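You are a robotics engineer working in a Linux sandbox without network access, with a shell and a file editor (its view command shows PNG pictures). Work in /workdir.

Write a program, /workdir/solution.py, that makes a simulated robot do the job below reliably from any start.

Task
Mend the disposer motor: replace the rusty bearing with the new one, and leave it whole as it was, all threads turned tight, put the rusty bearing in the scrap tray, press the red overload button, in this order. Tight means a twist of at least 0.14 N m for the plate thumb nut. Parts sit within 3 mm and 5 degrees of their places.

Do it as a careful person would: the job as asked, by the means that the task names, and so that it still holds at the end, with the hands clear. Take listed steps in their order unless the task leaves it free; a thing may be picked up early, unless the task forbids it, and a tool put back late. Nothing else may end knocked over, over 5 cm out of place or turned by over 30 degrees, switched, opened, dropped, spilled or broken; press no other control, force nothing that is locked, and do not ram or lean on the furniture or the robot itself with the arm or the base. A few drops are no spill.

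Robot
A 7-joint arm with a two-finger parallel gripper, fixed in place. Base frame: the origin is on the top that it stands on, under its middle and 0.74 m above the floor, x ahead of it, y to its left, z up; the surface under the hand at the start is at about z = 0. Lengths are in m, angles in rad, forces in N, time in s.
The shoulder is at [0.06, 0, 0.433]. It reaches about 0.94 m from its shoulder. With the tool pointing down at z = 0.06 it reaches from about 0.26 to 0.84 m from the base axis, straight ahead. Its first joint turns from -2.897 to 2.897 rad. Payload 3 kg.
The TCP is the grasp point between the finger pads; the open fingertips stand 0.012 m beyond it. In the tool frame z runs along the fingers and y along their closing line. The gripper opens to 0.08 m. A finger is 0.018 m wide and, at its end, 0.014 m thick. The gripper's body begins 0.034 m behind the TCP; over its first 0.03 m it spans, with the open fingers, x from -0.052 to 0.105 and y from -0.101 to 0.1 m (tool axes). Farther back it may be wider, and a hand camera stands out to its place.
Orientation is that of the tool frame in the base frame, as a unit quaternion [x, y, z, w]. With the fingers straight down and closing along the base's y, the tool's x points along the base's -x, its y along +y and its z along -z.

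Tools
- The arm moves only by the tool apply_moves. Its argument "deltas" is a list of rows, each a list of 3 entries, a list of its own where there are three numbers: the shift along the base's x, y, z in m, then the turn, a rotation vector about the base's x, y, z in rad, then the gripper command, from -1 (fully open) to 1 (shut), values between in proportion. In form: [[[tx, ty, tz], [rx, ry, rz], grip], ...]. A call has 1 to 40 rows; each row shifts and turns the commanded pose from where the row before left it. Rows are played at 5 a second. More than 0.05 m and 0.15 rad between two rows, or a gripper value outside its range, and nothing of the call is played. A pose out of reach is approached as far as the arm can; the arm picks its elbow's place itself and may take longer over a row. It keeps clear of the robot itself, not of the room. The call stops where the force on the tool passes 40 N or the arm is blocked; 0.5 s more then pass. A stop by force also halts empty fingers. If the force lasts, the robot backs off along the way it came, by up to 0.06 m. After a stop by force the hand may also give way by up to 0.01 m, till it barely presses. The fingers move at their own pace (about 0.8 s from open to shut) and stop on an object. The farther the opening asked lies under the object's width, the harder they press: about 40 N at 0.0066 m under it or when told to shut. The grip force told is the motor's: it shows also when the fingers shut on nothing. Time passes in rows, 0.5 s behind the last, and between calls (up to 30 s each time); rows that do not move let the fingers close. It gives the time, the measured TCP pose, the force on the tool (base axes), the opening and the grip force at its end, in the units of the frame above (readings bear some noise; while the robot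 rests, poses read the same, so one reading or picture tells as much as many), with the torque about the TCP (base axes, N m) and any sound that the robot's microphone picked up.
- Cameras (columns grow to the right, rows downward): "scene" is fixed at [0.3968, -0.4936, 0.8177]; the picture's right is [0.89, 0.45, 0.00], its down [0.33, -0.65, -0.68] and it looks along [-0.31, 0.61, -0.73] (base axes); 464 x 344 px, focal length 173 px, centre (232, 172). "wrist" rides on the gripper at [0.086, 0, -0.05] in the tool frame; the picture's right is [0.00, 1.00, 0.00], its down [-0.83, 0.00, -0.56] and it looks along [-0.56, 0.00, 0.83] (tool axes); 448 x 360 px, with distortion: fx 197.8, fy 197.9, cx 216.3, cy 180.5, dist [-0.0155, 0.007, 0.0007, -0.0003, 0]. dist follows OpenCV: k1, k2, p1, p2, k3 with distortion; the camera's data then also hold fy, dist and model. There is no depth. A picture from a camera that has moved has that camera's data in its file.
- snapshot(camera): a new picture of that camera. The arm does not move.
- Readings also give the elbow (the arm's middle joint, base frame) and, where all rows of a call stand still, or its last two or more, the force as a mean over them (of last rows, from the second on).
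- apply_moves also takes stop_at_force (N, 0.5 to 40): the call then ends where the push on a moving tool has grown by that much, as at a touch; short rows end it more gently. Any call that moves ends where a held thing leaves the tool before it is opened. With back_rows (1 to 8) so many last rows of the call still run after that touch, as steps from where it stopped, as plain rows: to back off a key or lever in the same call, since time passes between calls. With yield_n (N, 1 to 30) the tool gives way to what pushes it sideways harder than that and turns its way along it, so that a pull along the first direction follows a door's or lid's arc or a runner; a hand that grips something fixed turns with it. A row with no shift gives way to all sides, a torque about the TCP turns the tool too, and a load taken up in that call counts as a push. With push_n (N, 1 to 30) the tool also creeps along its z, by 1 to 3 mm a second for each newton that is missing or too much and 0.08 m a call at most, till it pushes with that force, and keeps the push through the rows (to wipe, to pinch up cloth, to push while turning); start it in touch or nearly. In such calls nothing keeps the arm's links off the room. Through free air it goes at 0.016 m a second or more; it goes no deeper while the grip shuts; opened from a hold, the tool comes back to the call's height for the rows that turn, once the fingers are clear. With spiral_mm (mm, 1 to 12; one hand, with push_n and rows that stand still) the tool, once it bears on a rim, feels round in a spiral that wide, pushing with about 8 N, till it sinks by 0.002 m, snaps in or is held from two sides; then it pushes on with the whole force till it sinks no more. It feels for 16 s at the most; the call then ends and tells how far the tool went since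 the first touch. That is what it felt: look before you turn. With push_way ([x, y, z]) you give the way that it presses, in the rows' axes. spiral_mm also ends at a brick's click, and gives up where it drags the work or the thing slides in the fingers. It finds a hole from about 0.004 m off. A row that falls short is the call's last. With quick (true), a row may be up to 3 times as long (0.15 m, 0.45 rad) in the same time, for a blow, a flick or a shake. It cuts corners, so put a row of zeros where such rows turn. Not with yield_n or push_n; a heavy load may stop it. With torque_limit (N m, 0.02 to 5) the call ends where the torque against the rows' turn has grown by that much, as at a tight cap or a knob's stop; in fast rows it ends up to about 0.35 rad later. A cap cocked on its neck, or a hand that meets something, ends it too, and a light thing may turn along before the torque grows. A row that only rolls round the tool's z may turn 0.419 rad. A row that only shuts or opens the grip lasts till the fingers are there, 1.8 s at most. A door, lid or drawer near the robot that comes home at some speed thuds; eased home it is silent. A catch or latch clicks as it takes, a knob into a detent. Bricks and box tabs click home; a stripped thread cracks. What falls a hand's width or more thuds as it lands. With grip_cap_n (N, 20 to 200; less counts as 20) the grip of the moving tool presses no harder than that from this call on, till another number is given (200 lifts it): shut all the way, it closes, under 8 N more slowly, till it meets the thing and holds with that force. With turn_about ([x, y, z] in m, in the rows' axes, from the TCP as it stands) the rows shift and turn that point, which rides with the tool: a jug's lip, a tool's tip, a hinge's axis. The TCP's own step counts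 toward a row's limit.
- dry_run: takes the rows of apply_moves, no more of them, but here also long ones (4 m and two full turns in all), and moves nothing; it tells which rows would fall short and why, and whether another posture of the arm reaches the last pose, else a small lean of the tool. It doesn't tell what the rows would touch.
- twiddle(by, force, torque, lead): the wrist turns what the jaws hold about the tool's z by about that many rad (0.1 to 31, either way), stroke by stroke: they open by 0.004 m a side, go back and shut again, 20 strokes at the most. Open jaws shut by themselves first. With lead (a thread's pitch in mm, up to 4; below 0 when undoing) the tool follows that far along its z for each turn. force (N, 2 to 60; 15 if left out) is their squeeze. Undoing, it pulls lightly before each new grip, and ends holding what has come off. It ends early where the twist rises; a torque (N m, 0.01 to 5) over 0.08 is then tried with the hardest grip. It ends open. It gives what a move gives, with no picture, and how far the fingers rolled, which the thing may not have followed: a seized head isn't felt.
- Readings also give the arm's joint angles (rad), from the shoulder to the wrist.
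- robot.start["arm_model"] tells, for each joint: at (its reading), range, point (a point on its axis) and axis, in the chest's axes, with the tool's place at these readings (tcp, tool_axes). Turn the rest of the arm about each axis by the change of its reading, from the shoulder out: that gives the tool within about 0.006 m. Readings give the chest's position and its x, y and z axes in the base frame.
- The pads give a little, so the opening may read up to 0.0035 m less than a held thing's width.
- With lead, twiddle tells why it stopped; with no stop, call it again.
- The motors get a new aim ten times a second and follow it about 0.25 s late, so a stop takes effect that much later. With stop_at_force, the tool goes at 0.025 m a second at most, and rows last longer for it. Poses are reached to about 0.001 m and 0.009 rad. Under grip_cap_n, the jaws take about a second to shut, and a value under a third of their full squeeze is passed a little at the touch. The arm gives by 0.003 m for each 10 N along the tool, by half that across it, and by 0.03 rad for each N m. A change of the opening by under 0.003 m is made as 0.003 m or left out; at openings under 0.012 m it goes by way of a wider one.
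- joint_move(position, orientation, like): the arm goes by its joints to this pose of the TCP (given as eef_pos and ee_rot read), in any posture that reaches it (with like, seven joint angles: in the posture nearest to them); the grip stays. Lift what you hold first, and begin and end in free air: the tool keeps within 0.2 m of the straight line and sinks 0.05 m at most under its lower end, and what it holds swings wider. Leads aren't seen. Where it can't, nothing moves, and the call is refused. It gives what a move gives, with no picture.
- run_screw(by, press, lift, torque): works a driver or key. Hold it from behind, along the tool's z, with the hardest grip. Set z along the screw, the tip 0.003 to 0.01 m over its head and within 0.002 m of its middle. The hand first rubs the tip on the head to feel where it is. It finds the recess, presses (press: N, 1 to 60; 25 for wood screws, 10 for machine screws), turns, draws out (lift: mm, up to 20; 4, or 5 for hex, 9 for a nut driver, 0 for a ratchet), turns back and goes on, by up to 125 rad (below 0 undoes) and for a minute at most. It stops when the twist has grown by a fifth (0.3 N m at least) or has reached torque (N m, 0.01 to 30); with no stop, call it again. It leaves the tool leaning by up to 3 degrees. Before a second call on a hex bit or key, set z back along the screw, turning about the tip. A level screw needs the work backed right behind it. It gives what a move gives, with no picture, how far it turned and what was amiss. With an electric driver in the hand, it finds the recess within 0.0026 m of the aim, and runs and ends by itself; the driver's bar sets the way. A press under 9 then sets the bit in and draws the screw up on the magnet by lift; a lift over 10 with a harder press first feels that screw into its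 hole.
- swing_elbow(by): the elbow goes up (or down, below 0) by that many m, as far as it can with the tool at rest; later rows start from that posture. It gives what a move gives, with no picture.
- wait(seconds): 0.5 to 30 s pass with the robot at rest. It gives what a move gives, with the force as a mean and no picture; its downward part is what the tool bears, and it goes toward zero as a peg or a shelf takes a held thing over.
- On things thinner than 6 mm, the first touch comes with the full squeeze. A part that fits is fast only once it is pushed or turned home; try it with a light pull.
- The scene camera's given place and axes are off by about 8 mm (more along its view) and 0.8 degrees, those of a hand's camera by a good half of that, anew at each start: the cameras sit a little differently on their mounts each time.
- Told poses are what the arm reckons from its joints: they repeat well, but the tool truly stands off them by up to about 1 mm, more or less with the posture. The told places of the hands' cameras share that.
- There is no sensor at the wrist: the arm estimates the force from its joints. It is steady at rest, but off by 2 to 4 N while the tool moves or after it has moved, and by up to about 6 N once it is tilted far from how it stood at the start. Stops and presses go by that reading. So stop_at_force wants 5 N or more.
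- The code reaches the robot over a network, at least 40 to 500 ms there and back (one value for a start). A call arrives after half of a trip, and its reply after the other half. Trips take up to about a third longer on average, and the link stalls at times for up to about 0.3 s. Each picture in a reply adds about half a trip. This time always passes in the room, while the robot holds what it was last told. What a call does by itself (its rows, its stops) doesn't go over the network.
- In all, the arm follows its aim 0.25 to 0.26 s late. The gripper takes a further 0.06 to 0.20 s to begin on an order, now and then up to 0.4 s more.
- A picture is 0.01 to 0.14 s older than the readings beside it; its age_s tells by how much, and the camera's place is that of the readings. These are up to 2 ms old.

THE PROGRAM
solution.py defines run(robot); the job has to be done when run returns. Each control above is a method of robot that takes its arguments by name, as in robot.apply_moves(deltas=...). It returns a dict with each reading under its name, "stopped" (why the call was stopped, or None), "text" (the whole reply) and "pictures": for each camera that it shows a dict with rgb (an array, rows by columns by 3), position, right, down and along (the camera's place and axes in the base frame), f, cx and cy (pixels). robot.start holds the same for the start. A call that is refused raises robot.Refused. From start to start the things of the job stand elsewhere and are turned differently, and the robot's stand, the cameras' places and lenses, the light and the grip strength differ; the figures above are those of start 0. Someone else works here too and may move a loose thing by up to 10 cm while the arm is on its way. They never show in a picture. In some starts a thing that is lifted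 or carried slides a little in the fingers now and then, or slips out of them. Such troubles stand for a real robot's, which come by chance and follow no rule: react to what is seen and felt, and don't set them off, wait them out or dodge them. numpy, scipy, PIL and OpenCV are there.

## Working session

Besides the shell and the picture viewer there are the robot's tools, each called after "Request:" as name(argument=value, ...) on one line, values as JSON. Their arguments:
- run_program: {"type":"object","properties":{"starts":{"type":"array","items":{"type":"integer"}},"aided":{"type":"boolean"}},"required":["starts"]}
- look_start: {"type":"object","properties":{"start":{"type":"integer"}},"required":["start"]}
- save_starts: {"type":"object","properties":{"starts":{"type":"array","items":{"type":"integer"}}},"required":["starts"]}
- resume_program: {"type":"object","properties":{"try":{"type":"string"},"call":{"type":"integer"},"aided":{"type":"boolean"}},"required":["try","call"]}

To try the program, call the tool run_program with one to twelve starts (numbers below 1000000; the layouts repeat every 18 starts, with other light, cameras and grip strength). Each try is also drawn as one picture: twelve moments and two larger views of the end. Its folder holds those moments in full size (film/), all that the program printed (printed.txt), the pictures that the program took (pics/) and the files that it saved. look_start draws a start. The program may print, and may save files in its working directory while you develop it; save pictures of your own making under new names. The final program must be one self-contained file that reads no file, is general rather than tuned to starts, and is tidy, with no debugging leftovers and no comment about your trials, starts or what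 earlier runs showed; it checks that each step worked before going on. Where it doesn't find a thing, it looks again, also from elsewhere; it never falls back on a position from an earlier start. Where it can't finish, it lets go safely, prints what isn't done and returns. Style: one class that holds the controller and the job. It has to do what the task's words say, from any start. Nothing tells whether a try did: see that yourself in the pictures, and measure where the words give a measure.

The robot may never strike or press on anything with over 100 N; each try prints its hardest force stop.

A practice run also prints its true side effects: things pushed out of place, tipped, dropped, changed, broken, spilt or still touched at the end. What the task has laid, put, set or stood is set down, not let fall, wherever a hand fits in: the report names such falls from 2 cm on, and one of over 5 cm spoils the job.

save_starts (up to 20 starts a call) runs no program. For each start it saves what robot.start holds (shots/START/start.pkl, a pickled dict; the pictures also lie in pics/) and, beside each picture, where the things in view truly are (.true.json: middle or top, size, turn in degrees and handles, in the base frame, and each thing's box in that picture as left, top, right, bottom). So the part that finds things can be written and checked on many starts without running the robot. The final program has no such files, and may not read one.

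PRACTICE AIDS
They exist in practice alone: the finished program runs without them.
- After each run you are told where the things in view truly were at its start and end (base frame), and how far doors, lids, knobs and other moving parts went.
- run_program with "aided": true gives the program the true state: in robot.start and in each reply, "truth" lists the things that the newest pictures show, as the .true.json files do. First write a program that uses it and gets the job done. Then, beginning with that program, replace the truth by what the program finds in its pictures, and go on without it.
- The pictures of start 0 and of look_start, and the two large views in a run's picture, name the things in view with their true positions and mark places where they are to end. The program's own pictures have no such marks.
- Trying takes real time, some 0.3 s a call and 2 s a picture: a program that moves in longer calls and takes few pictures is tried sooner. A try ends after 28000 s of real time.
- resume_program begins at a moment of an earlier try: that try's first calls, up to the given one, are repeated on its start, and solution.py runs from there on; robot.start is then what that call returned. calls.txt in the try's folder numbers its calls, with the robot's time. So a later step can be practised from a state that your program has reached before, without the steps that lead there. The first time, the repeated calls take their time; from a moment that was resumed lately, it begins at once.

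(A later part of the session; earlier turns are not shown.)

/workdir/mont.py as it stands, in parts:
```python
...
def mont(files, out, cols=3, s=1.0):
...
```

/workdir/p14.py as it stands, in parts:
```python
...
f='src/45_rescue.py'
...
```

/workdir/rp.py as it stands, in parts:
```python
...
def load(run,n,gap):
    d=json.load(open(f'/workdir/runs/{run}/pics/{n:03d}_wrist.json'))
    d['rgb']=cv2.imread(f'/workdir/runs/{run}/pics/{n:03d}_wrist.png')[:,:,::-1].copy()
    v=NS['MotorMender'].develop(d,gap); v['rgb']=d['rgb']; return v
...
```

Request:
run_program(starts=[124,125,126,127,128,129,130,131,132,133,134,135])

```text
start 124: the program ran to its end; ended at 1131 s after 647 calls; force stops 0; side effects: none; picture: runs/055_start124/film.png
truly, at the start (base frame, m): jammed disposer motor middle [0.173, 0.391, 0.083], turned 48.0 degrees; new bearing middle [-0.028, 0.307, 0.01], turned 62.0 degrees; motor end plate middle [0.173, 0.391, 0.16], turned 48.0 degrees; plate thumb nut middle [0.127, 0.34, 0.16], turned 48.0 degrees; plate thumb nut middle [0.22, 0.442, 0.16], turned 48.0 degrees; jam scrap top [0.326, 0.572, 0.004], turned 31.0 degrees; blue work t-shirt middle [-0.124, 0.551, 0.04], its own corners (two of the hem, then the upper outer ends) [[-0.048, 0.461, 0.002], [-0.145, 0.545, 0.002], [0.021, 0.553, 0.002], [-0.122, 0.449, 0.001]], the middle of its top edge [-0.202, 0.662, 0.005], 13% lying open
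truly, at the end (base frame, m): jammed disposer motor middle [0.174, 0.39, 0.083], turned 48.0 degrees; motor end plate middle [0.175, 0.39, 0.16], turned 48.0 degrees; plate thumb nut middle [0.128, 0.339, 0.16], turned 106.0 degrees; plate thumb nut middle [0.221, 0.441, 0.16], turned -71.0 degrees; rusty bearing middle [0.326, 0.573, 0.01], turned -12.0 degrees; jam scrap top [0.326, 0.572, 0.004], turned 31.0 degrees; red overload button middle [0.233, 0.377, 0.153], slid to -0.0 (shut 0.0, open 0.004); scrap tray middle [0.326, 0.572, 0.011], turned 31.0 degrees
truly, parts that move: red overload button slides from 0 (shut) to 4 (open) mm: -0 at the start, -0 to 4 on the way, -0 at the end
The motor is mended, the rusty bearing is scrapped and the button is pressed.

start 125: the program ran to its end; ended at 1016 s after 590 calls; force stops 0; side effects: none; picture: runs/055_start125/film.png
truly, at the start (base frame, m): jammed disposer motor middle [0.52, 0.153, 0.083], turned -31.0 degrees; new bearing middle [0.296, 0.208, 0.01], turned 5.0 degrees; motor end plate middle [0.52, 0.153, 0.16], turned -31.0 degrees; plate thumb nut middle [0.461, 0.188, 0.16], turned -31.0 degrees; plate thumb nut middle [0.579, 0.117, 0.16], turned -31.0 degrees; jam scrap top [0.745, 0.098, 0.004], turned 4.0 degrees; red overload button middle [0.519, 0.093, 0.153], slid to -0.0 (shut 0.0, open 0.004)
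truly, at the end (base frame, m): jammed disposer motor middle [0.521, 0.152, 0.083], turned -31.0 degrees; motor end plate middle [0.521, 0.151, 0.16], turned -31.0 degrees; plate thumb nut middle [0.462, 0.187, 0.16], turned -169.0 degrees; plate thumb nut middle [0.58, 0.116, 0.16], turned 177.0 degrees; jam scrap top [0.745, 0.098, 0.004], turned 4.0 degrees; red overload button middle [0.519, 0.092, 0.153], slid to -0.0 (shut 0.0, open 0.004); scrap tray middle [0.745, 0.098, 0.011], turned 4.0 degrees; spare bearing tray middle [0.296, 0.208, 0.006], turned 5.0 degrees
truly, parts that move: red overload button slides from 0 (shut) to 4 (open) mm: -0 at the start, -0 to 4 on the way, -0 at the end
The motor is mended, the rusty bearing is scrapped and the button is pressed.

start 126: the program ran to its end; ended at 1205 s after 621 calls; force stops 0; side effects: none; picture: runs/055_start126/film.png
truly, at the start (base frame, m): jammed disposer motor middle [0.482, 0.182, 0.083], turned -43.0 degrees; new bearing middle [0.244, 0.137, 0.01], turned -11.0 degrees; motor end plate middle [0.482, 0.182, 0.16], turned -43.0 degrees; plate thumb nut middle [0.432, 0.228, 0.16], turned -43.0 degrees; plate thumb nut middle [0.533, 0.135, 0.16], turned -43.0 degrees; jam scrap top [0.708, 0.22, 0.004], turned 19.0 degrees; red overload button middle [0.469, 0.123, 0.153], slid to -0.0 (shut 0.0, open 0.004)
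truly, at the end (base frame, m): jammed disposer motor middle [0.482, 0.181, 0.083], turned -43.0 degrees; motor end plate middle [0.482, 0.182, 0.16], turned -43.0 degrees; plate thumb nut middle [0.432, 0.228, 0.16], turned 162.0 degrees; plate thumb nut middle [0.533, 0.134, 0.16], turned 141.0 degrees; rusty bearing middle [0.709, 0.22, 0.01], turned -51.0 degrees; jam scrap top [0.708, 0.22, 0.004], turned 19.0 degrees; red overload button middle [0.469, 0.123, 0.153], slid to -0.0 (shut 0.0, open 0.004); spare bearing tray middle [0.244, 0.137, 0.006], turned -11.0 degrees; scrap tray middle [0.708, 0.22, 0.011], turned 19.0 degrees
truly, parts that move: red overload button slides from 0 (shut) to 4 (open) mm: -0 at the start, -0 to 4 on the way, -0 at the end
The motor is mended, the rusty bearing is scrapped and the button is pressed.

start 127: the program ran to its end; ended at 1345 s after 658 calls; force stops 0; side effects: none; picture: runs/055_start127/film.png
truly, at the start (base frame, m): jammed disposer motor middle [0.46, 0.064, 0.083], turned -6.0 degrees; new bearing middle [0.256, 0.088, 0.01], turned 1.0 degrees; motor end plate middle [0.46, 0.064, 0.16], turned -6.0 degrees; plate thumb nut middle [0.391, 0.071, 0.16], turned -6.0 degrees; plate thumb nut middle [0.528, 0.057, 0.16], turned -6.0 degrees; jam scrap top [0.665, 0.113, 0.004], turned -21.0 degrees; red overload button middle [0.484, 0.009, 0.153], slid to -0.0 (shut 0.0, open 0.004); blue work t-shirt middle [0.402, 0.377, 0.04], its own corners (two of the hem, then the upper outer ends) [[0.392, 0.26, 0.002], [0.383, 0.388, 0.002], [0.506, 0.276, 0.002], [0.331, 0.304, 0.001]], the middle of its top edge [0.426, 0.51, 0.005], 13% lying open; grinding chamber leaflet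 middle [0.615, 0.478, 0.813], turned 0.0 degrees
truly, at the end (base frame, m): jammed disposer motor middle [0.46, 0.063, 0.083], turned -6.0 degrees; motor end plate middle [0.46, 0.063, 0.16], turned -6.0 degrees; plate thumb nut middle [0.391, 0.07, 0.16], turned 84.0 degrees; plate thumb nut middle [0.528, 0.056, 0.16], turned -110.0 degrees; rusty bearing middle [0.666, 0.113, 0.01], turned 2.0 degrees; jam scrap top [0.665, 0.113, 0.004], turned -21.0 degrees; red overload button middle [0.484, 0.009, 0.153], slid to -0.0 (shut 0.0, open 0.004); scrap tray middle [0.665, 0.113, 0.011], turned -21.0 degrees; spare bearing tray middle [0.256, 0.088, 0.006], turned 1.0 degrees
truly, parts that move: red overload button slides from 0 (shut) to 4 (open) mm: -0 at the start, -0 to 4 on the way, -0 at the end
The motor is mended, the rusty bearing is scrapped and the button is pressed.

start 128: the program ran to its end; ended at 1239 s after 634 calls; force stops 0; side effects: none; picture: runs/055_start128/film.png
truly, at the start (base frame, m): jammed disposer motor middle [0.272, 0.494, 0.083], turned 55.0 degrees; new bearing middle [0.057, 0.248, 0.01], turned 36.0 degrees; motor end plate middle [0.272, 0.494, 0.16], turned 55.0 degrees; jam scrap top [0.371, 0.698, 0.004], turned 66.0 degrees; red overload button middle [0.332, 0.488, 0.153], slid to -0.0 (shut 0.0, open 0.004)
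truly, at the end (base frame, m): jammed disposer motor middle [0.272, 0.494, 0.083], turned 54.0 degrees; motor end plate middle [0.273, 0.495, 0.16], turned 54.0 degrees; plate thumb nut middle [0.232, 0.438, 0.16], turned -66.0 degrees; plate thumb nut middle [0.312, 0.551, 0.16], turned -15.0 degrees; rusty bearing middle [0.37, 0.699, 0.01], turned -5.0 degrees; jam scrap top [0.371, 0.698, 0.004], turned 66.0 degrees; red overload button middle [0.332, 0.489, 0.153], slid to -0.0 (shut 0.0, open 0.004); scrap tray middle [0.371, 0.698, 0.011], turned 66.0 degrees
truly, parts that move: red overload button slides from 0 (shut) to 4 (open) mm: -0 at the start, -0 to 4 on the way, -0 at the end
The motor is mended, the rusty bearing is scrapped and the button is pressed.

start 129: the program ran to its end; ended at 1137 s after 629 calls; force stops 0; side effects: none; picture: runs/055_start129/film.png
truly, at the start (base frame, m): jammed disposer motor middle [0.48, 0.222, 0.083], turned -4.0 degrees; motor end plate middle [0.48, 0.222, 0.16], turned -4.0 degrees; plate thumb nut middle [0.411, 0.226, 0.16], turned -4.0 degrees; plate thumb nut middle [0.549, 0.217, 0.16], turned -4.0 degrees; jam scrap top [0.713, 0.228, 0.004], turned -20.0 degrees; red overload button middle [0.507, 0.168, 0.153], slid to -0.0 (shut 0.0, open 0.004)
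truly, at the end (base frame, m): jammed disposer motor middle [0.48, 0.222, 0.083], turned -4.0 degrees; motor end plate middle [0.481, 0.222, 0.16], turned -4.0 degrees; plate thumb nut middle [0.411, 0.227, 0.16], turned -104.0 degrees; plate thumb nut middle [0.549, 0.217, 0.16], turned -136.0 degrees; rusty bearing middle [0.713, 0.228, 0.01], turned -52.0 degrees; jam scrap top [0.713, 0.228, 0.004], turned -20.0 degrees; red overload button middle [0.507, 0.168, 0.153], slid to -0.0 (shut 0.0, open 0.004); scrap tray middle [0.713, 0.228, 0.011], turned -20.0 degrees; disposer motor leaflet middle [0.735, 0.458, 0.133], turned -6.0 degrees; spare bearing tray middle [0.219, 0.144, 0.006], turned 2.0 degrees; blue work t-shirt middle [0.352, 0.477, 0.04], its own corners (two of the hem, then the upper outer ends) [[0.342, 0.36, 0.002], [0.333, 0.488, 0.002], [0.456, 0.376, 0.002], [0.281, 0.404, 0.001]], the middle of its top edge [0.376, 0.61, 0.005], 13% lying open
truly, parts that move: red overload button slides from 0 (shut) to 4 (open) mm: -0 at the start, -0 to 4 on the way, -0 at the end
The motor is mended, the rusty bearing is scrapped and the button is pressed.

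start 130: the program ran to its end; ended at 1187 s after 600 calls; force stops 0; side effects: none; picture: runs/055_start130/film.png
truly, at the start (base frame, m): jammed disposer motor middle [0.183, 0.42, 0.083], turned 59.0 degrees; new bearing middle [-0.057, 0.262, 0.01], turned 17.0 degrees; motor end plate middle [0.183, 0.42, 0.16], turned 59.0 degrees; plate thumb nut middle [0.148, 0.361, 0.16], turned 59.0 degrees; plate thumb nut middle [0.219, 0.479, 0.16], turned 59.0 degrees; jam scrap top [0.348, 0.56, 0.004], turned 64.0 degrees; red overload button middle [0.243, 0.419, 0.153], slid to -0.0 (shut 0.0, open 0.004)
truly, at the end (base frame, m): jammed disposer motor middle [0.184, 0.42, 0.083], turned 59.0 degrees; motor end plate middle [0.184, 0.421, 0.16], turned 59.0 degrees; plate thumb nut middle [0.149, 0.361, 0.16], turned 15.0 degrees; plate thumb nut middle [0.22, 0.479, 0.16], turned -58.0 degrees; rusty bearing middle [0.348, 0.561, 0.01], turned -5.0 degrees; jam scrap top [0.348, 0.56, 0.004], turned 64.0 degrees; red overload button middle [0.244, 0.419, 0.153], slid to -0.0 (shut 0.0, open 0.004); scrap tray middle [0.348, 0.56, 0.011], turned 64.0 degrees
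truly, parts that move: red overload button slides from 0 (shut) to 4 (open) mm: -0 at the start, -0 to 4 on the way, -0 at the end
The motor is mended, the rusty bearing is scrapped and the button is pressed.

start 131: the program ran to its end; ended at 1124 s after 639 calls; force stops 0; side effects: none; picture: runs/055_start131/film.png
truly, at the start (base frame, m): jammed disposer motor middle [0.251, 0.47, 0.083], turned 54.0 degrees; new bearing middle [0.061, 0.25, 0.01], turned 56.0 degrees; motor end plate middle [0.251, 0.47, 0.16], turned 54.0 degrees; plate thumb nut middle [0.211, 0.414, 0.16], turned 54.0 degrees; plate thumb nut middle [0.292, 0.526, 0.16], turned 54.0 degrees; jam scrap top [0.419, 0.623, 0.004], turned 36.0 degrees
truly, at the end (base frame, m): jammed disposer motor middle [0.252, 0.47, 0.083], turned 54.0 degrees; motor end plate middle [0.253, 0.47, 0.16], turned 54.0 degrees; plate thumb nut middle [0.211, 0.414, 0.16], turned 115.0 degrees; plate thumb nut middle [0.293, 0.526, 0.16], turned -34.0 degrees; rusty bearing middle [0.419, 0.625, 0.01], turned -11.0 degrees; jam scrap top [0.419, 0.623, 0.004], turned 36.0 degrees; red overload button middle [0.312, 0.464, 0.153], slid to -0.0 (shut 0.0, open 0.004); scrap tray middle [0.419, 0.623, 0.011], turned 36.0 degrees; disposer motor leaflet middle [0.192, 0.833, 0.133], turned 45.0 degrees
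truly, parts that move: red overload button slides from 0 (shut) to 4 (open) mm: -0 at the start, -0 to 4 on the way, -0 at the end
The motor is mended, the rusty bearing is scrapped and the button is pressed.

start 132: the program ran to its end; ended at 1150 s after 673 calls; force stops 0; side effects: none; picture: runs/055_start132/film.png
truly, at the start (base frame, m): jammed disposer motor middle [0.174, 0.466, 0.083], turned -14.0 degrees; new bearing middle [0.044, 0.246, 0.01], turned 24.0 degrees; motor end plate middle [0.174, 0.466, 0.16], turned -14.0 degrees; plate thumb nut middle [0.107, 0.482, 0.16], turned -14.0 degrees; plate thumb nut middle [0.242, 0.45, 0.16], turned -14.0 degrees; jam scrap top [0.364, 0.692, 0.004], turned 55.0 degrees
truly, at the end (base frame, m): jammed disposer motor middle [0.175, 0.466, 0.083], turned -14.0 degrees; motor end plate middle [0.176, 0.467, 0.16], turned -14.0 degrees; plate thumb nut middle [0.108, 0.483, 0.16], turned -108.0 degrees; plate thumb nut middle [0.242, 0.45, 0.16], turned -170.0 degrees; rusty bearing middle [0.364, 0.693, 0.01], turned -14.0 degrees; jam scrap top [0.364, 0.692, 0.004], turned 55.0 degrees; red overload button middle [0.192, 0.409, 0.153], slid to -0.0 (shut 0.0, open 0.004); spare bearing tray middle [0.044, 0.246, 0.006], turned 24.0 degrees; blue work t-shirt middle [-0.089, 0.586, 0.04], its own corners (two of the hem, then the upper outer ends) [[-0.013, 0.496, 0.002], [-0.11, 0.58, 0.002], [0.056, 0.588, 0.002], [-0.087, 0.484, 0.001]], the middle of its top edge [-0.166, 0.697, 0.005], 13% lying open
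truly, parts that move: red overload button slides from 0 (shut) to 4 (open) mm: -0 at the start, -0 to 4 on the way, -0 at the end
The motor is mended, the rusty bearing is scrapped and the button is pressed.

start 133: the program ran to its end; ended at 984 s after 597 calls; force stops 0; side effects: none; picture: runs/055_start133/film.png
truly, at the start (base frame, m): jammed disposer motor middle [0.505, 0.115, 0.083], turned -5.0 degrees; new bearing middle [0.284, 0.132, 0.01], turned -34.0 degrees; motor end plate middle [0.505, 0.115, 0.16], turned -5.0 degrees; plate thumb nut middle [0.436, 0.12, 0.16], turned -5.0 degrees; plate thumb nut middle [0.574, 0.109, 0.16], turned -5.0 degrees; jam scrap top [0.779, 0.05, 0.004], turned 31.0 degrees; red overload button middle [0.531, 0.061, 0.153], slid to -0.0 (shut 0.0, open 0.004); blue work t-shirt middle [0.402, 0.377, 0.04], its own corners (two of the hem, then the upper outer ends) [[0.392, 0.26, 0.002], [0.383, 0.388, 0.002], [0.506, 0.276, 0.002], [0.331, 0.304, 0.001]], the middle of its top edge [0.426, 0.511, 0.005], 13% lying open; grinding chamber leaflet middle [0.615, 0.479, 0.813], turned 0.0 degrees
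truly, at the end (base frame, m): jammed disposer motor middle [0.505, 0.114, 0.083], turned -5.0 degrees; motor end plate middle [0.505, 0.114, 0.16], turned -4.0 degrees; plate thumb nut middle [0.436, 0.12, 0.16], turned -46.0 degrees; plate thumb nut middle [0.574, 0.109, 0.16], turned 93.0 degrees; rusty bearing middle [0.777, 0.049, 0.01], turned -68.0 degrees; jam scrap top [0.779, 0.05, 0.004], turned 31.0 degrees; red overload button middle [0.531, 0.06, 0.153], slid to -0.0 (shut 0.0, open 0.004); scrap tray middle [0.779, 0.05, 0.011], turned 31.0 degrees; spare bearing tray middle [0.284, 0.132, 0.006], turned -34.0 degrees; disposer motor leaflet middle [0.757, 0.336, 0.133], turned 0.0 degrees; blue work t-shirt middle [0.402, 0.377, 0.04], its own corners (two of the hem, then the upper outer ends) [[0.392, 0.26, 0.002], [0.383, 0.388, 0.002], [0.506, 0.276, 0.002], [0.331, 0.304, 0.001]], the middle of its top edge [0.426, 0.511, 0.005], 13% lying open
truly, parts that move: red overload button slides from 0 (shut) to 4 (open) mm: -0 at the start, -0 to 4 on the way, -0 at the end
The motor is mended, the rusty bearing is scrapped and the button is pressed.

start 134: the program ran to its end; ended at 1012 s after 610 calls; force stops 0; side effects: none; picture: runs/055_start134/film.png
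truly, at the start (base frame, m): jammed disposer motor middle [0.523, 0.099, 0.083], turned -55.0 degrees; new bearing middle [0.239, 0.109, 0.01], turned -17.0 degrees; motor end plate middle [0.523, 0.099, 0.16], turned -55.0 degrees; plate thumb nut middle [0.483, 0.155, 0.16], turned -55.0 degrees; plate thumb nut middle [0.563, 0.043, 0.16], turned -55.0 degrees; jam scrap top [0.753, 0.209, 0.004], turned 5.0 degrees; red overload button middle [0.498, 0.044, 0.153], slid to -0.0 (shut 0.0, open 0.004)
truly, at the end (base frame, m): jammed disposer motor middle [0.523, 0.098, 0.083], turned -55.0 degrees; motor end plate middle [0.522, 0.099, 0.16], turned -55.0 degrees; plate thumb nut middle [0.483, 0.155, 0.16], turned 122.0 degrees; plate thumb nut middle [0.563, 0.042, 0.16], turned 146.0 degrees; rusty bearing middle [0.753, 0.21, 0.01], turned -52.0 degrees; jam scrap top [0.753, 0.209, 0.004], turned 5.0 degrees; red overload button middle [0.498, 0.044, 0.153], slid to -0.0 (shut 0.0, open 0.004); spare bearing tray middle [0.239, 0.109, 0.006], turned -17.0 degrees
truly, parts that move: red overload button slides from 0 (shut) to 4 (open) mm: -0 at the start, -0 to 4 on the way, -0 at the end
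The motor is mended, the rusty bearing is scrapped and the button is pressed.

start 135: the program ran to its end; ended at 1081 s after 604 calls; force stops 0; side effects: none; picture: runs/055_start135/film.png
truly, at the start (base frame, m): jammed disposer motor middle [0.411, -0.142, 0.083], turned -64.0 degrees; new bearing middle [0.3, 0.056, 0.01], turned -16.0 degrees; motor end plate middle [0.411, -0.142, 0.16], turned -64.0 degrees; plate thumb nut middle [0.381, -0.08, 0.16], turned -64.0 degrees; plate thumb nut middle [0.442, -0.203, 0.16], turned -64.0 degrees; jam scrap top [0.627, -0.295, 0.004], turned -14.0 degrees; red overload button middle [0.378, -0.191, 0.153], slid to -0.0 (shut 0.0, open 0.004)
truly, at the end (base frame, m): jammed disposer motor middle [0.412, -0.141, 0.083], turned -64.0 degrees; motor end plate middle [0.412, -0.141, 0.16], turned -64.0 degrees; plate thumb nut middle [0.381, -0.079, 0.16], turned 156.0 degrees; plate thumb nut middle [0.442, -0.203, 0.16], turned -146.0 degrees; rusty bearing middle [0.627, -0.295, 0.01], turned -98.0 degrees; jam scrap top [0.627, -0.295, 0.004], turned -14.0 degrees; red overload button middle [0.378, -0.191, 0.153], slid to -0.0 (shut 0.0, open 0.004); spare bearing tray middle [0.3, 0.056, 0.006], turned -16.0 degrees; scrap tray middle [0.627, -0.295, 0.011], turned -14.0 degrees
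truly, parts that move: red overload button slides from 0 (shut) to 4 (open) mm: -0 at the start, -0 to 4 on the way, -0 at the end
The motor is mended, the rusty bearing is scrapped and the button is pressed.
```

View /workdir/runs/055_start125/film.png

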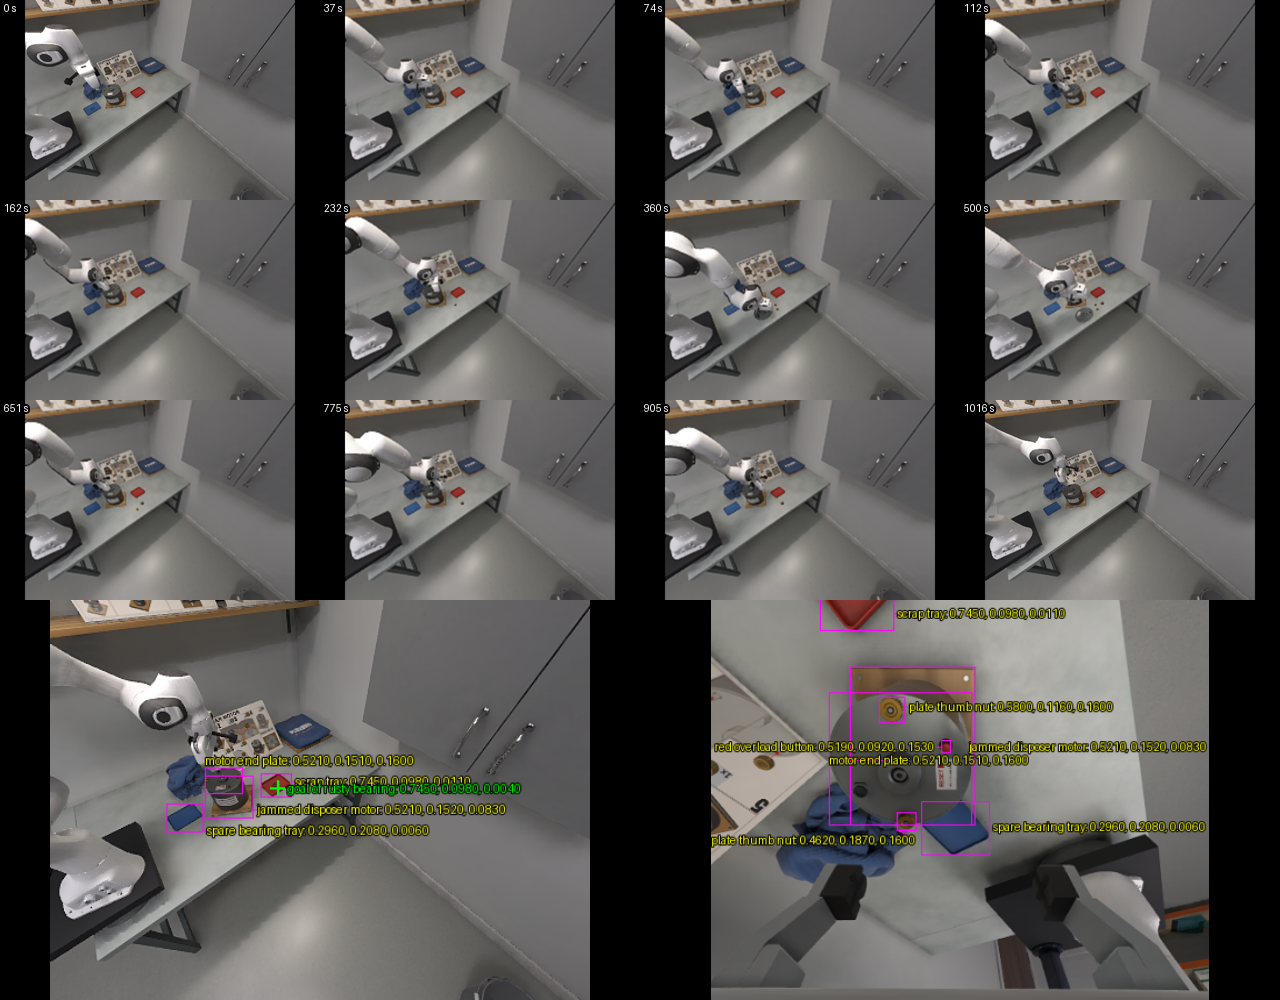

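```bash
cd /workdir; ls runs/055_start125/pics | tail -8; head -5 runs/055_start125/calls.txt; tail -30 runs/055_start125/calls.txt | cut -c1-200; cat mont.py
```

```text
622_wrist.json
622_wrist.png
627_wrist.json
627_wrist.png
633_wrist.json
633_wrist.png
635_wrist.json
635_wrist.png
1 1.6 s apply_moves
2 3.6 s apply_moves
3 3.7 s snapshot
4 5.7 s apply_moves
5 5.8 s snapshot
561 972.6 s apply_moves
562 974.4 s apply_moves
563 974.5 s snapshot
564 977.6 s apply_moves
565 979.8 s apply_moves
566 979.9 s snapshot
567 980.1 s dry_run
568 982.7 s apply_moves
569 982.8 s dry_run
570 985.2 s apply_moves
571 985.3 s snapshot
572 986.4 s apply_moves
573 989.0 s apply_moves
574 990.6 s apply_moves
575 993.0 s apply_moves
576 995.2 s apply_moves
577 995.3 s snapshot
578 999.8 s apply_moves
579 999.9 s snapshot
580 1001.8 s apply_moves
581 1003.0 s apply_moves
582 1004.0 s apply_moves
583 1005.0 s apply_moves
584 1006.0 s apply_moves
585 1009.0 s apply_moves
586 1010.8 s apply_moves
587 1011.8 s apply_moves
588 1013.2 s apply_moves
589 1015.0 s apply_moves
590 1016.4 s apply_moves
import sys, cv2, numpy as np
def mont(files, out, cols=3, s=1.0):
    ims=[cv2.imread(f) if isinstance(f,str) else f for f in files]
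    ims=[cv2.resize(i,None,fx=s,fy=s,interpolation=cv2.INTER_CUBIC) for i in ims]
    h=max(i.shape[0] for i in ims); w=max(i.shape[1] for i in ims)
    rows=(len(ims)+cols-1)//cols
    M=np.zeros((rows*h,cols*w,3),np.uint8)
    for k,i in enumerate(ims):
        M[(k//cols)*h:(k//cols)*h+i.shape[0],(k%cols)*w:(k%cols)*w+i.shape[1]]=i
    cv2.imwrite(out,M)
if __name__=='__main__':
    mont(sys.argv[4:],sys.argv[1],int(sys.argv[2]),float(sys.argv[3]))
```

```bash
cd /workdir; cat > t72.py <<'E'
import sys,glob,json,numpy as np,cv2
from mont import mont
ims=[]
for run in sorted(glob.glob(f'runs/{sys.argv[1]}_start*')):
    fs=sorted(glob.glob(run+'/pics/*_wrist.json'),key=lambda f:int(f.split('/')[-1].split('_')[0]))
    J=[json.load(open(f)) for f in fs]; N=[int(f.split('/')[-1].split('_')[0]) for f in fs]
    down=[n for n,j in zip(N,J) if j['along'][2]<-0.995 and j['position'][2]>0.25]
    calls=[l.split() for l in open(run+'/calls.txt')]
    from collections import Counter
    print(run,len(fs),'straight-down views:',down,dict(Counter(c[-1] for c in calls)))
    im=cv2.imread(fs[-2][:-4]+'png'); cv2.putText(im,run.split('start')[1],(5,25),0,0.9,(0,255,255),2); ims.append(im)
mont(ims,'/tmp/a.png',4,0.8)
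E
python3 t72.py 055
```

```text
runs/055_start124 63 straight-down views: [4, 6, 8, 305, 307, 309] {'joint_move': 3, 'apply_moves': 546, 'snapshot': 62, 'dry_run': 26, 'swing_elbow': 2, 'twiddle': 8}
runs/055_start125 57 straight-down views: [3, 6, 8] {'apply_moves': 505, 'snapshot': 56, 'dry_run': 24, 'twiddle': 5}
runs/055_start126 61 straight-down views: [3, 6, 8] {'apply_moves': 529, 'snapshot': 60, 'dry_run': 28, 'twiddle': 4}
runs/055_start127 73 straight-down views: [3, 6, 8, 280, 282, 284, 312, 314, 316, 390, 392, 394] {'apply_moves': 548, 'snapshot': 72, 'dry_run': 32, 'swing_elbow': 1, 'joint_move': 1, 'twiddle': 4}
runs/055_start128 62 straight-down views: [3, 8, 10, 13] {'apply_moves': 528, 'snapshot': 61, 'dry_run': 38, 'swing_elbow': 1, 'joint_move': 1, 'twiddle': 5}
runs/055_start129 61 straight-down views: [3, 6, 8] {'apply_moves': 534, 'snapshot': 60, 'dry_run': 28, 'swing_elbow': 1, 'joint_move': 1, 'twiddle': 5}
runs/055_start130 61 straight-down views: [4, 6, 9] {'apply_moves': 506, 'snapshot': 60, 'dry_run': 28, 'twiddle': 4, 'swing_elbow': 1, 'joint_move': 1}
runs/055_start131 67 straight-down views: [3, 7, 9, 12, 359, 361, 363] {'apply_moves': 538, 'snapshot': 66, 'dry_run': 30, 'twiddle': 5}
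runs/055_start132 68 straight-down views: [4, 6, 8, 252, 254, 256, 284, 286, 288] {'joint_move': 1, 'apply_moves': 553, 'snapshot': 67, 'dry_run': 47, 'twiddle': 5}
runs/055_start133 61 straight-down views: [3, 6, 8] {'apply_moves': 503, 'snapshot': 60, 'dry_run': 28, 'swing_elbow': 1, 'joint_move': 1, 'twiddle': 4}
runs/055_start134 61 straight-down views: [3, 6, 8] {'joint_move': 2, 'apply_moves': 515, 'snapshot': 60, 'dry_run': 28, 'swing_elbow': 1, 'twiddle': 4}
runs/055_start135 61 straight-down views: [3, 6, 8] {'apply_moves': 510, 'snapshot': 60, 'dry_run': 28, 'swing_elbow': 1, 'joint_move': 1, 'twiddle': 4}
```

View /tmp/a.png

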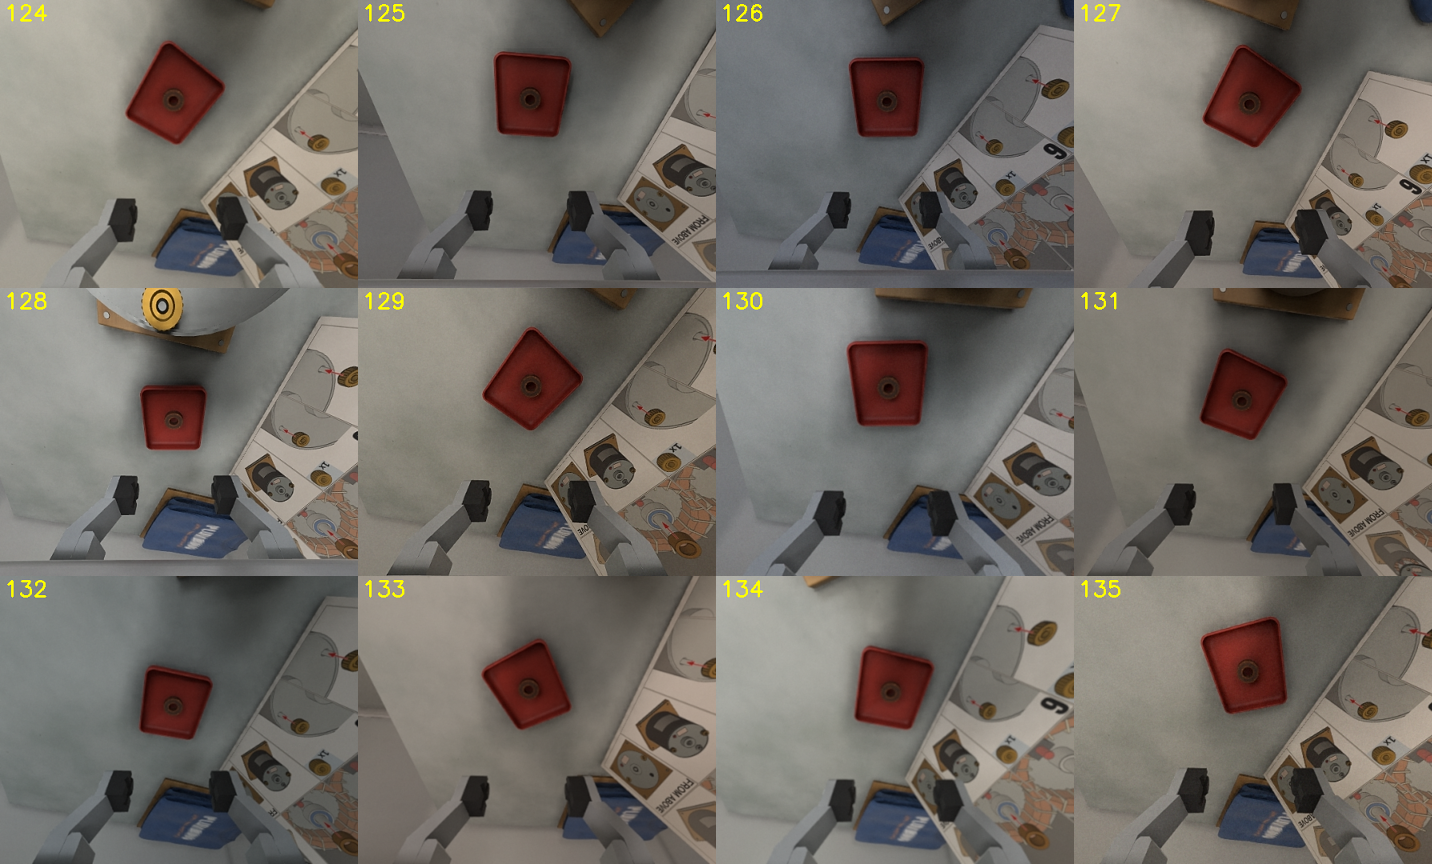

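```bash
cd /workdir; cat > t73.py <<'E'
import sys,glob,json,numpy as np,cv2
from mont import mont
def around(run,ns,before=2,after=2):
    fs=sorted(glob.glob(f'runs/{run}/pics/*_wrist.png'),key=lambda f:int(f.split('/')[-1].split('_')[0]))
    N=[int(f.split('/')[-1].split('_')[0]) for f in fs]; out=[]
    for n in ns:
        k=N.index(n)
        for i in (k-2,k-1,k+1,k+3):
            im=cv2.imread(fs[i]); cv2.putText(im,run.split('start')[1]+':'+str(N[i]),(5,25),0,0.9,(0,255,255),2); out.append(im)
    return out
if __name__=='__main__':
    mont(around('055_start124',[305])+around('055_start131',[359])+around('055_start132',[252,284]),'/tmp/a.png',4,0.8)
    mont(around('055_start127',[280,312,390]),'/tmp/b.png',4,0.8)
E
python3 t73.py
```

```text
(no output)
```

View /tmp/a.png

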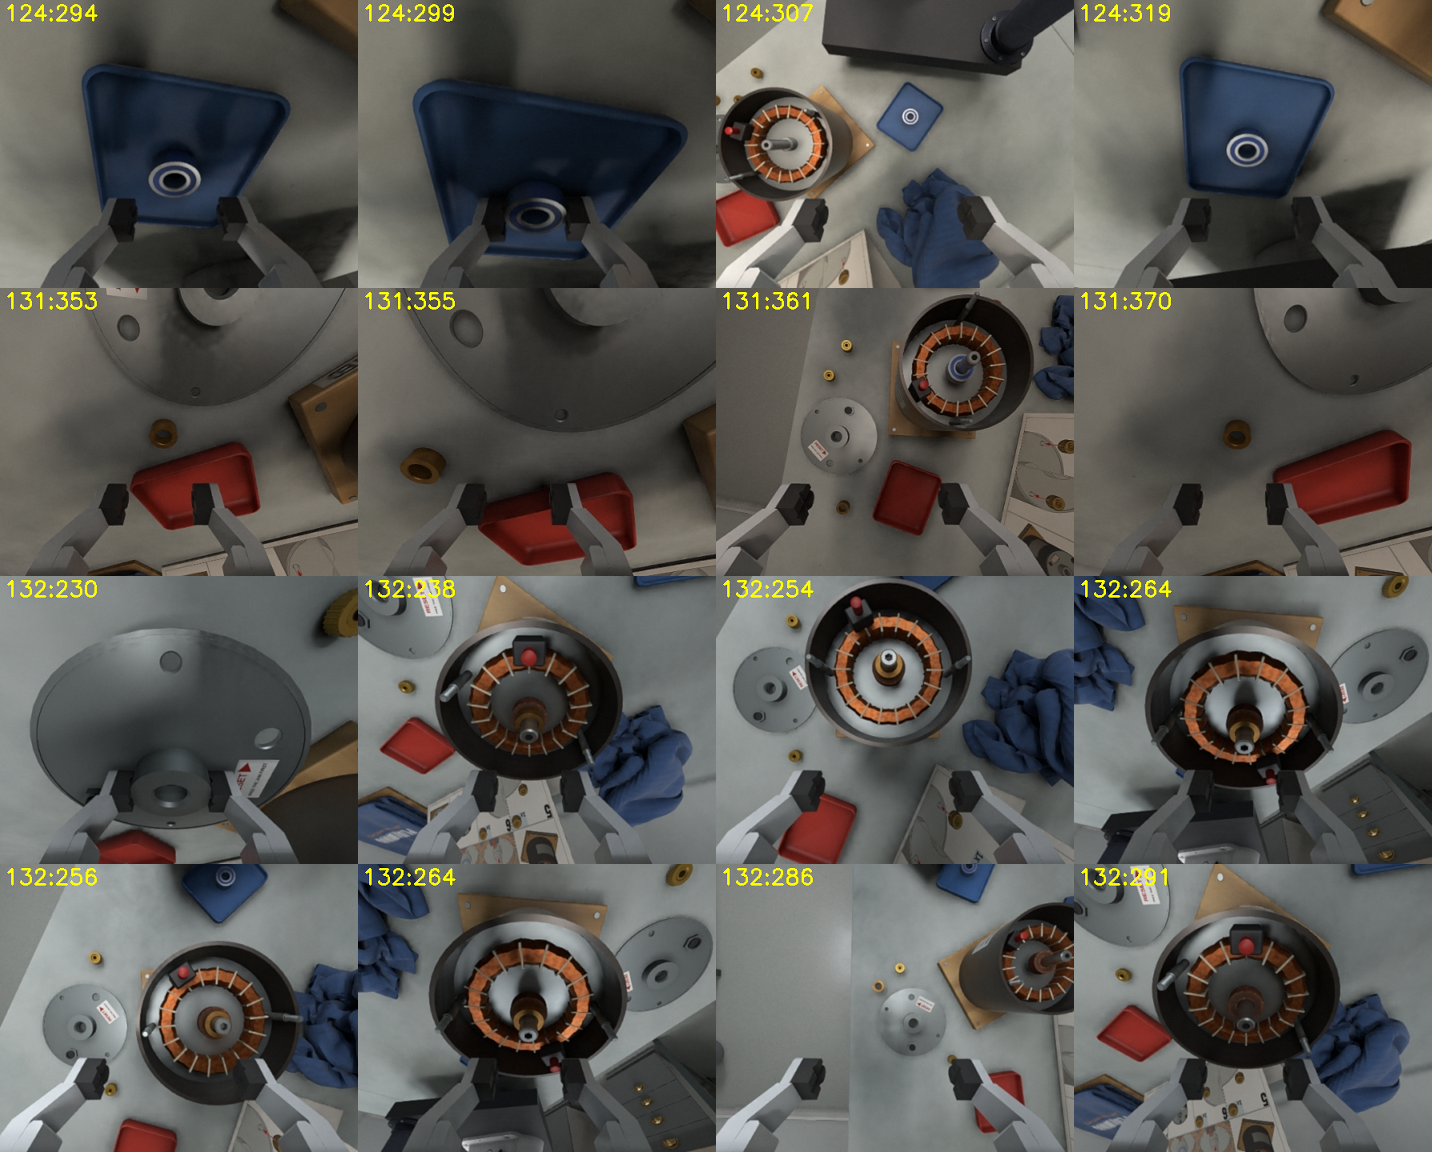

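View /tmp/b.png

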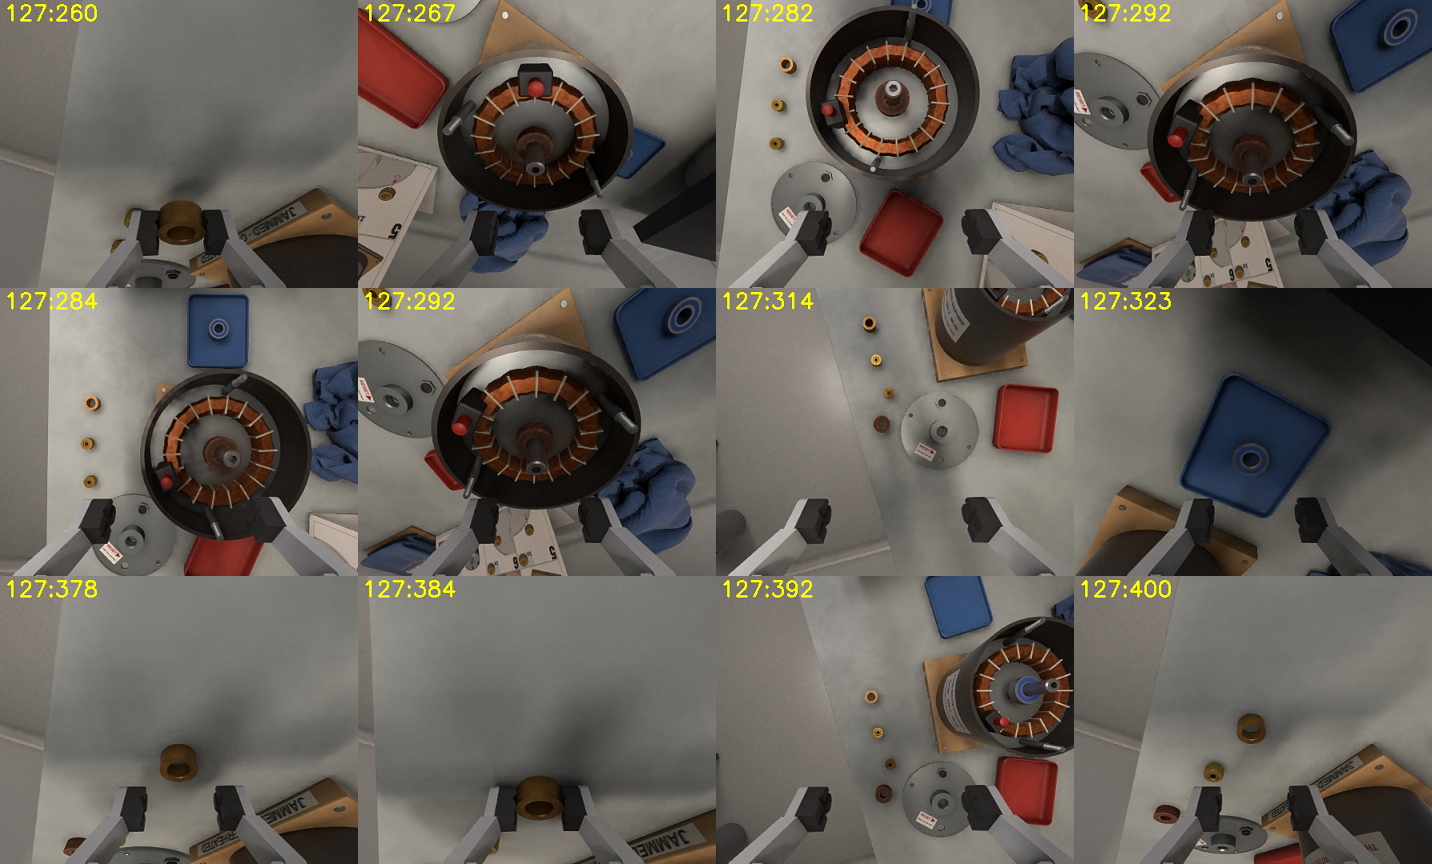

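```bash
cd /workdir; cat > t74.py <<'E'
import sys,glob,json,numpy as np,cv2
from mont import mont
ims=[]
for run in sorted(glob.glob(f'runs/{sys.argv[1]}_start*')):
    fs=sorted(glob.glob(run+'/pics/*_wrist.json'),key=lambda f:int(f.split('/')[-1].split('_')[0]))
    for f in fs[::-1]:
        j=json.load(open(f))
        if abs(j['position'][2]-0.265)>0.004: continue
        im=cv2.imread(f[:-4]+'png'); h=cv2.cvtColor(im[60:260,120:320],cv2.COLOR_BGR2HSV)
        if ((h[...,0]>6)&(h[...,0]<14)&(h[...,1]>120)&(h[...,2]>60)).mean()>0.06:
            c=cv2.resize(im[110:260,140:300],None,fx=2.2,fy=2.2,interpolation=cv2.INTER_CUBIC)
            c=(255*(c/255.)**0.7).astype(np.uint8)
            cv2.putText(c,run.split('start')[1],(5,25),0,0.9,(0,255,255),2); ims.append(c); break
mont(ims,'/tmp/a.png',4,1.0)
E
python3 t74.py 055
```

```text
(no output)
```

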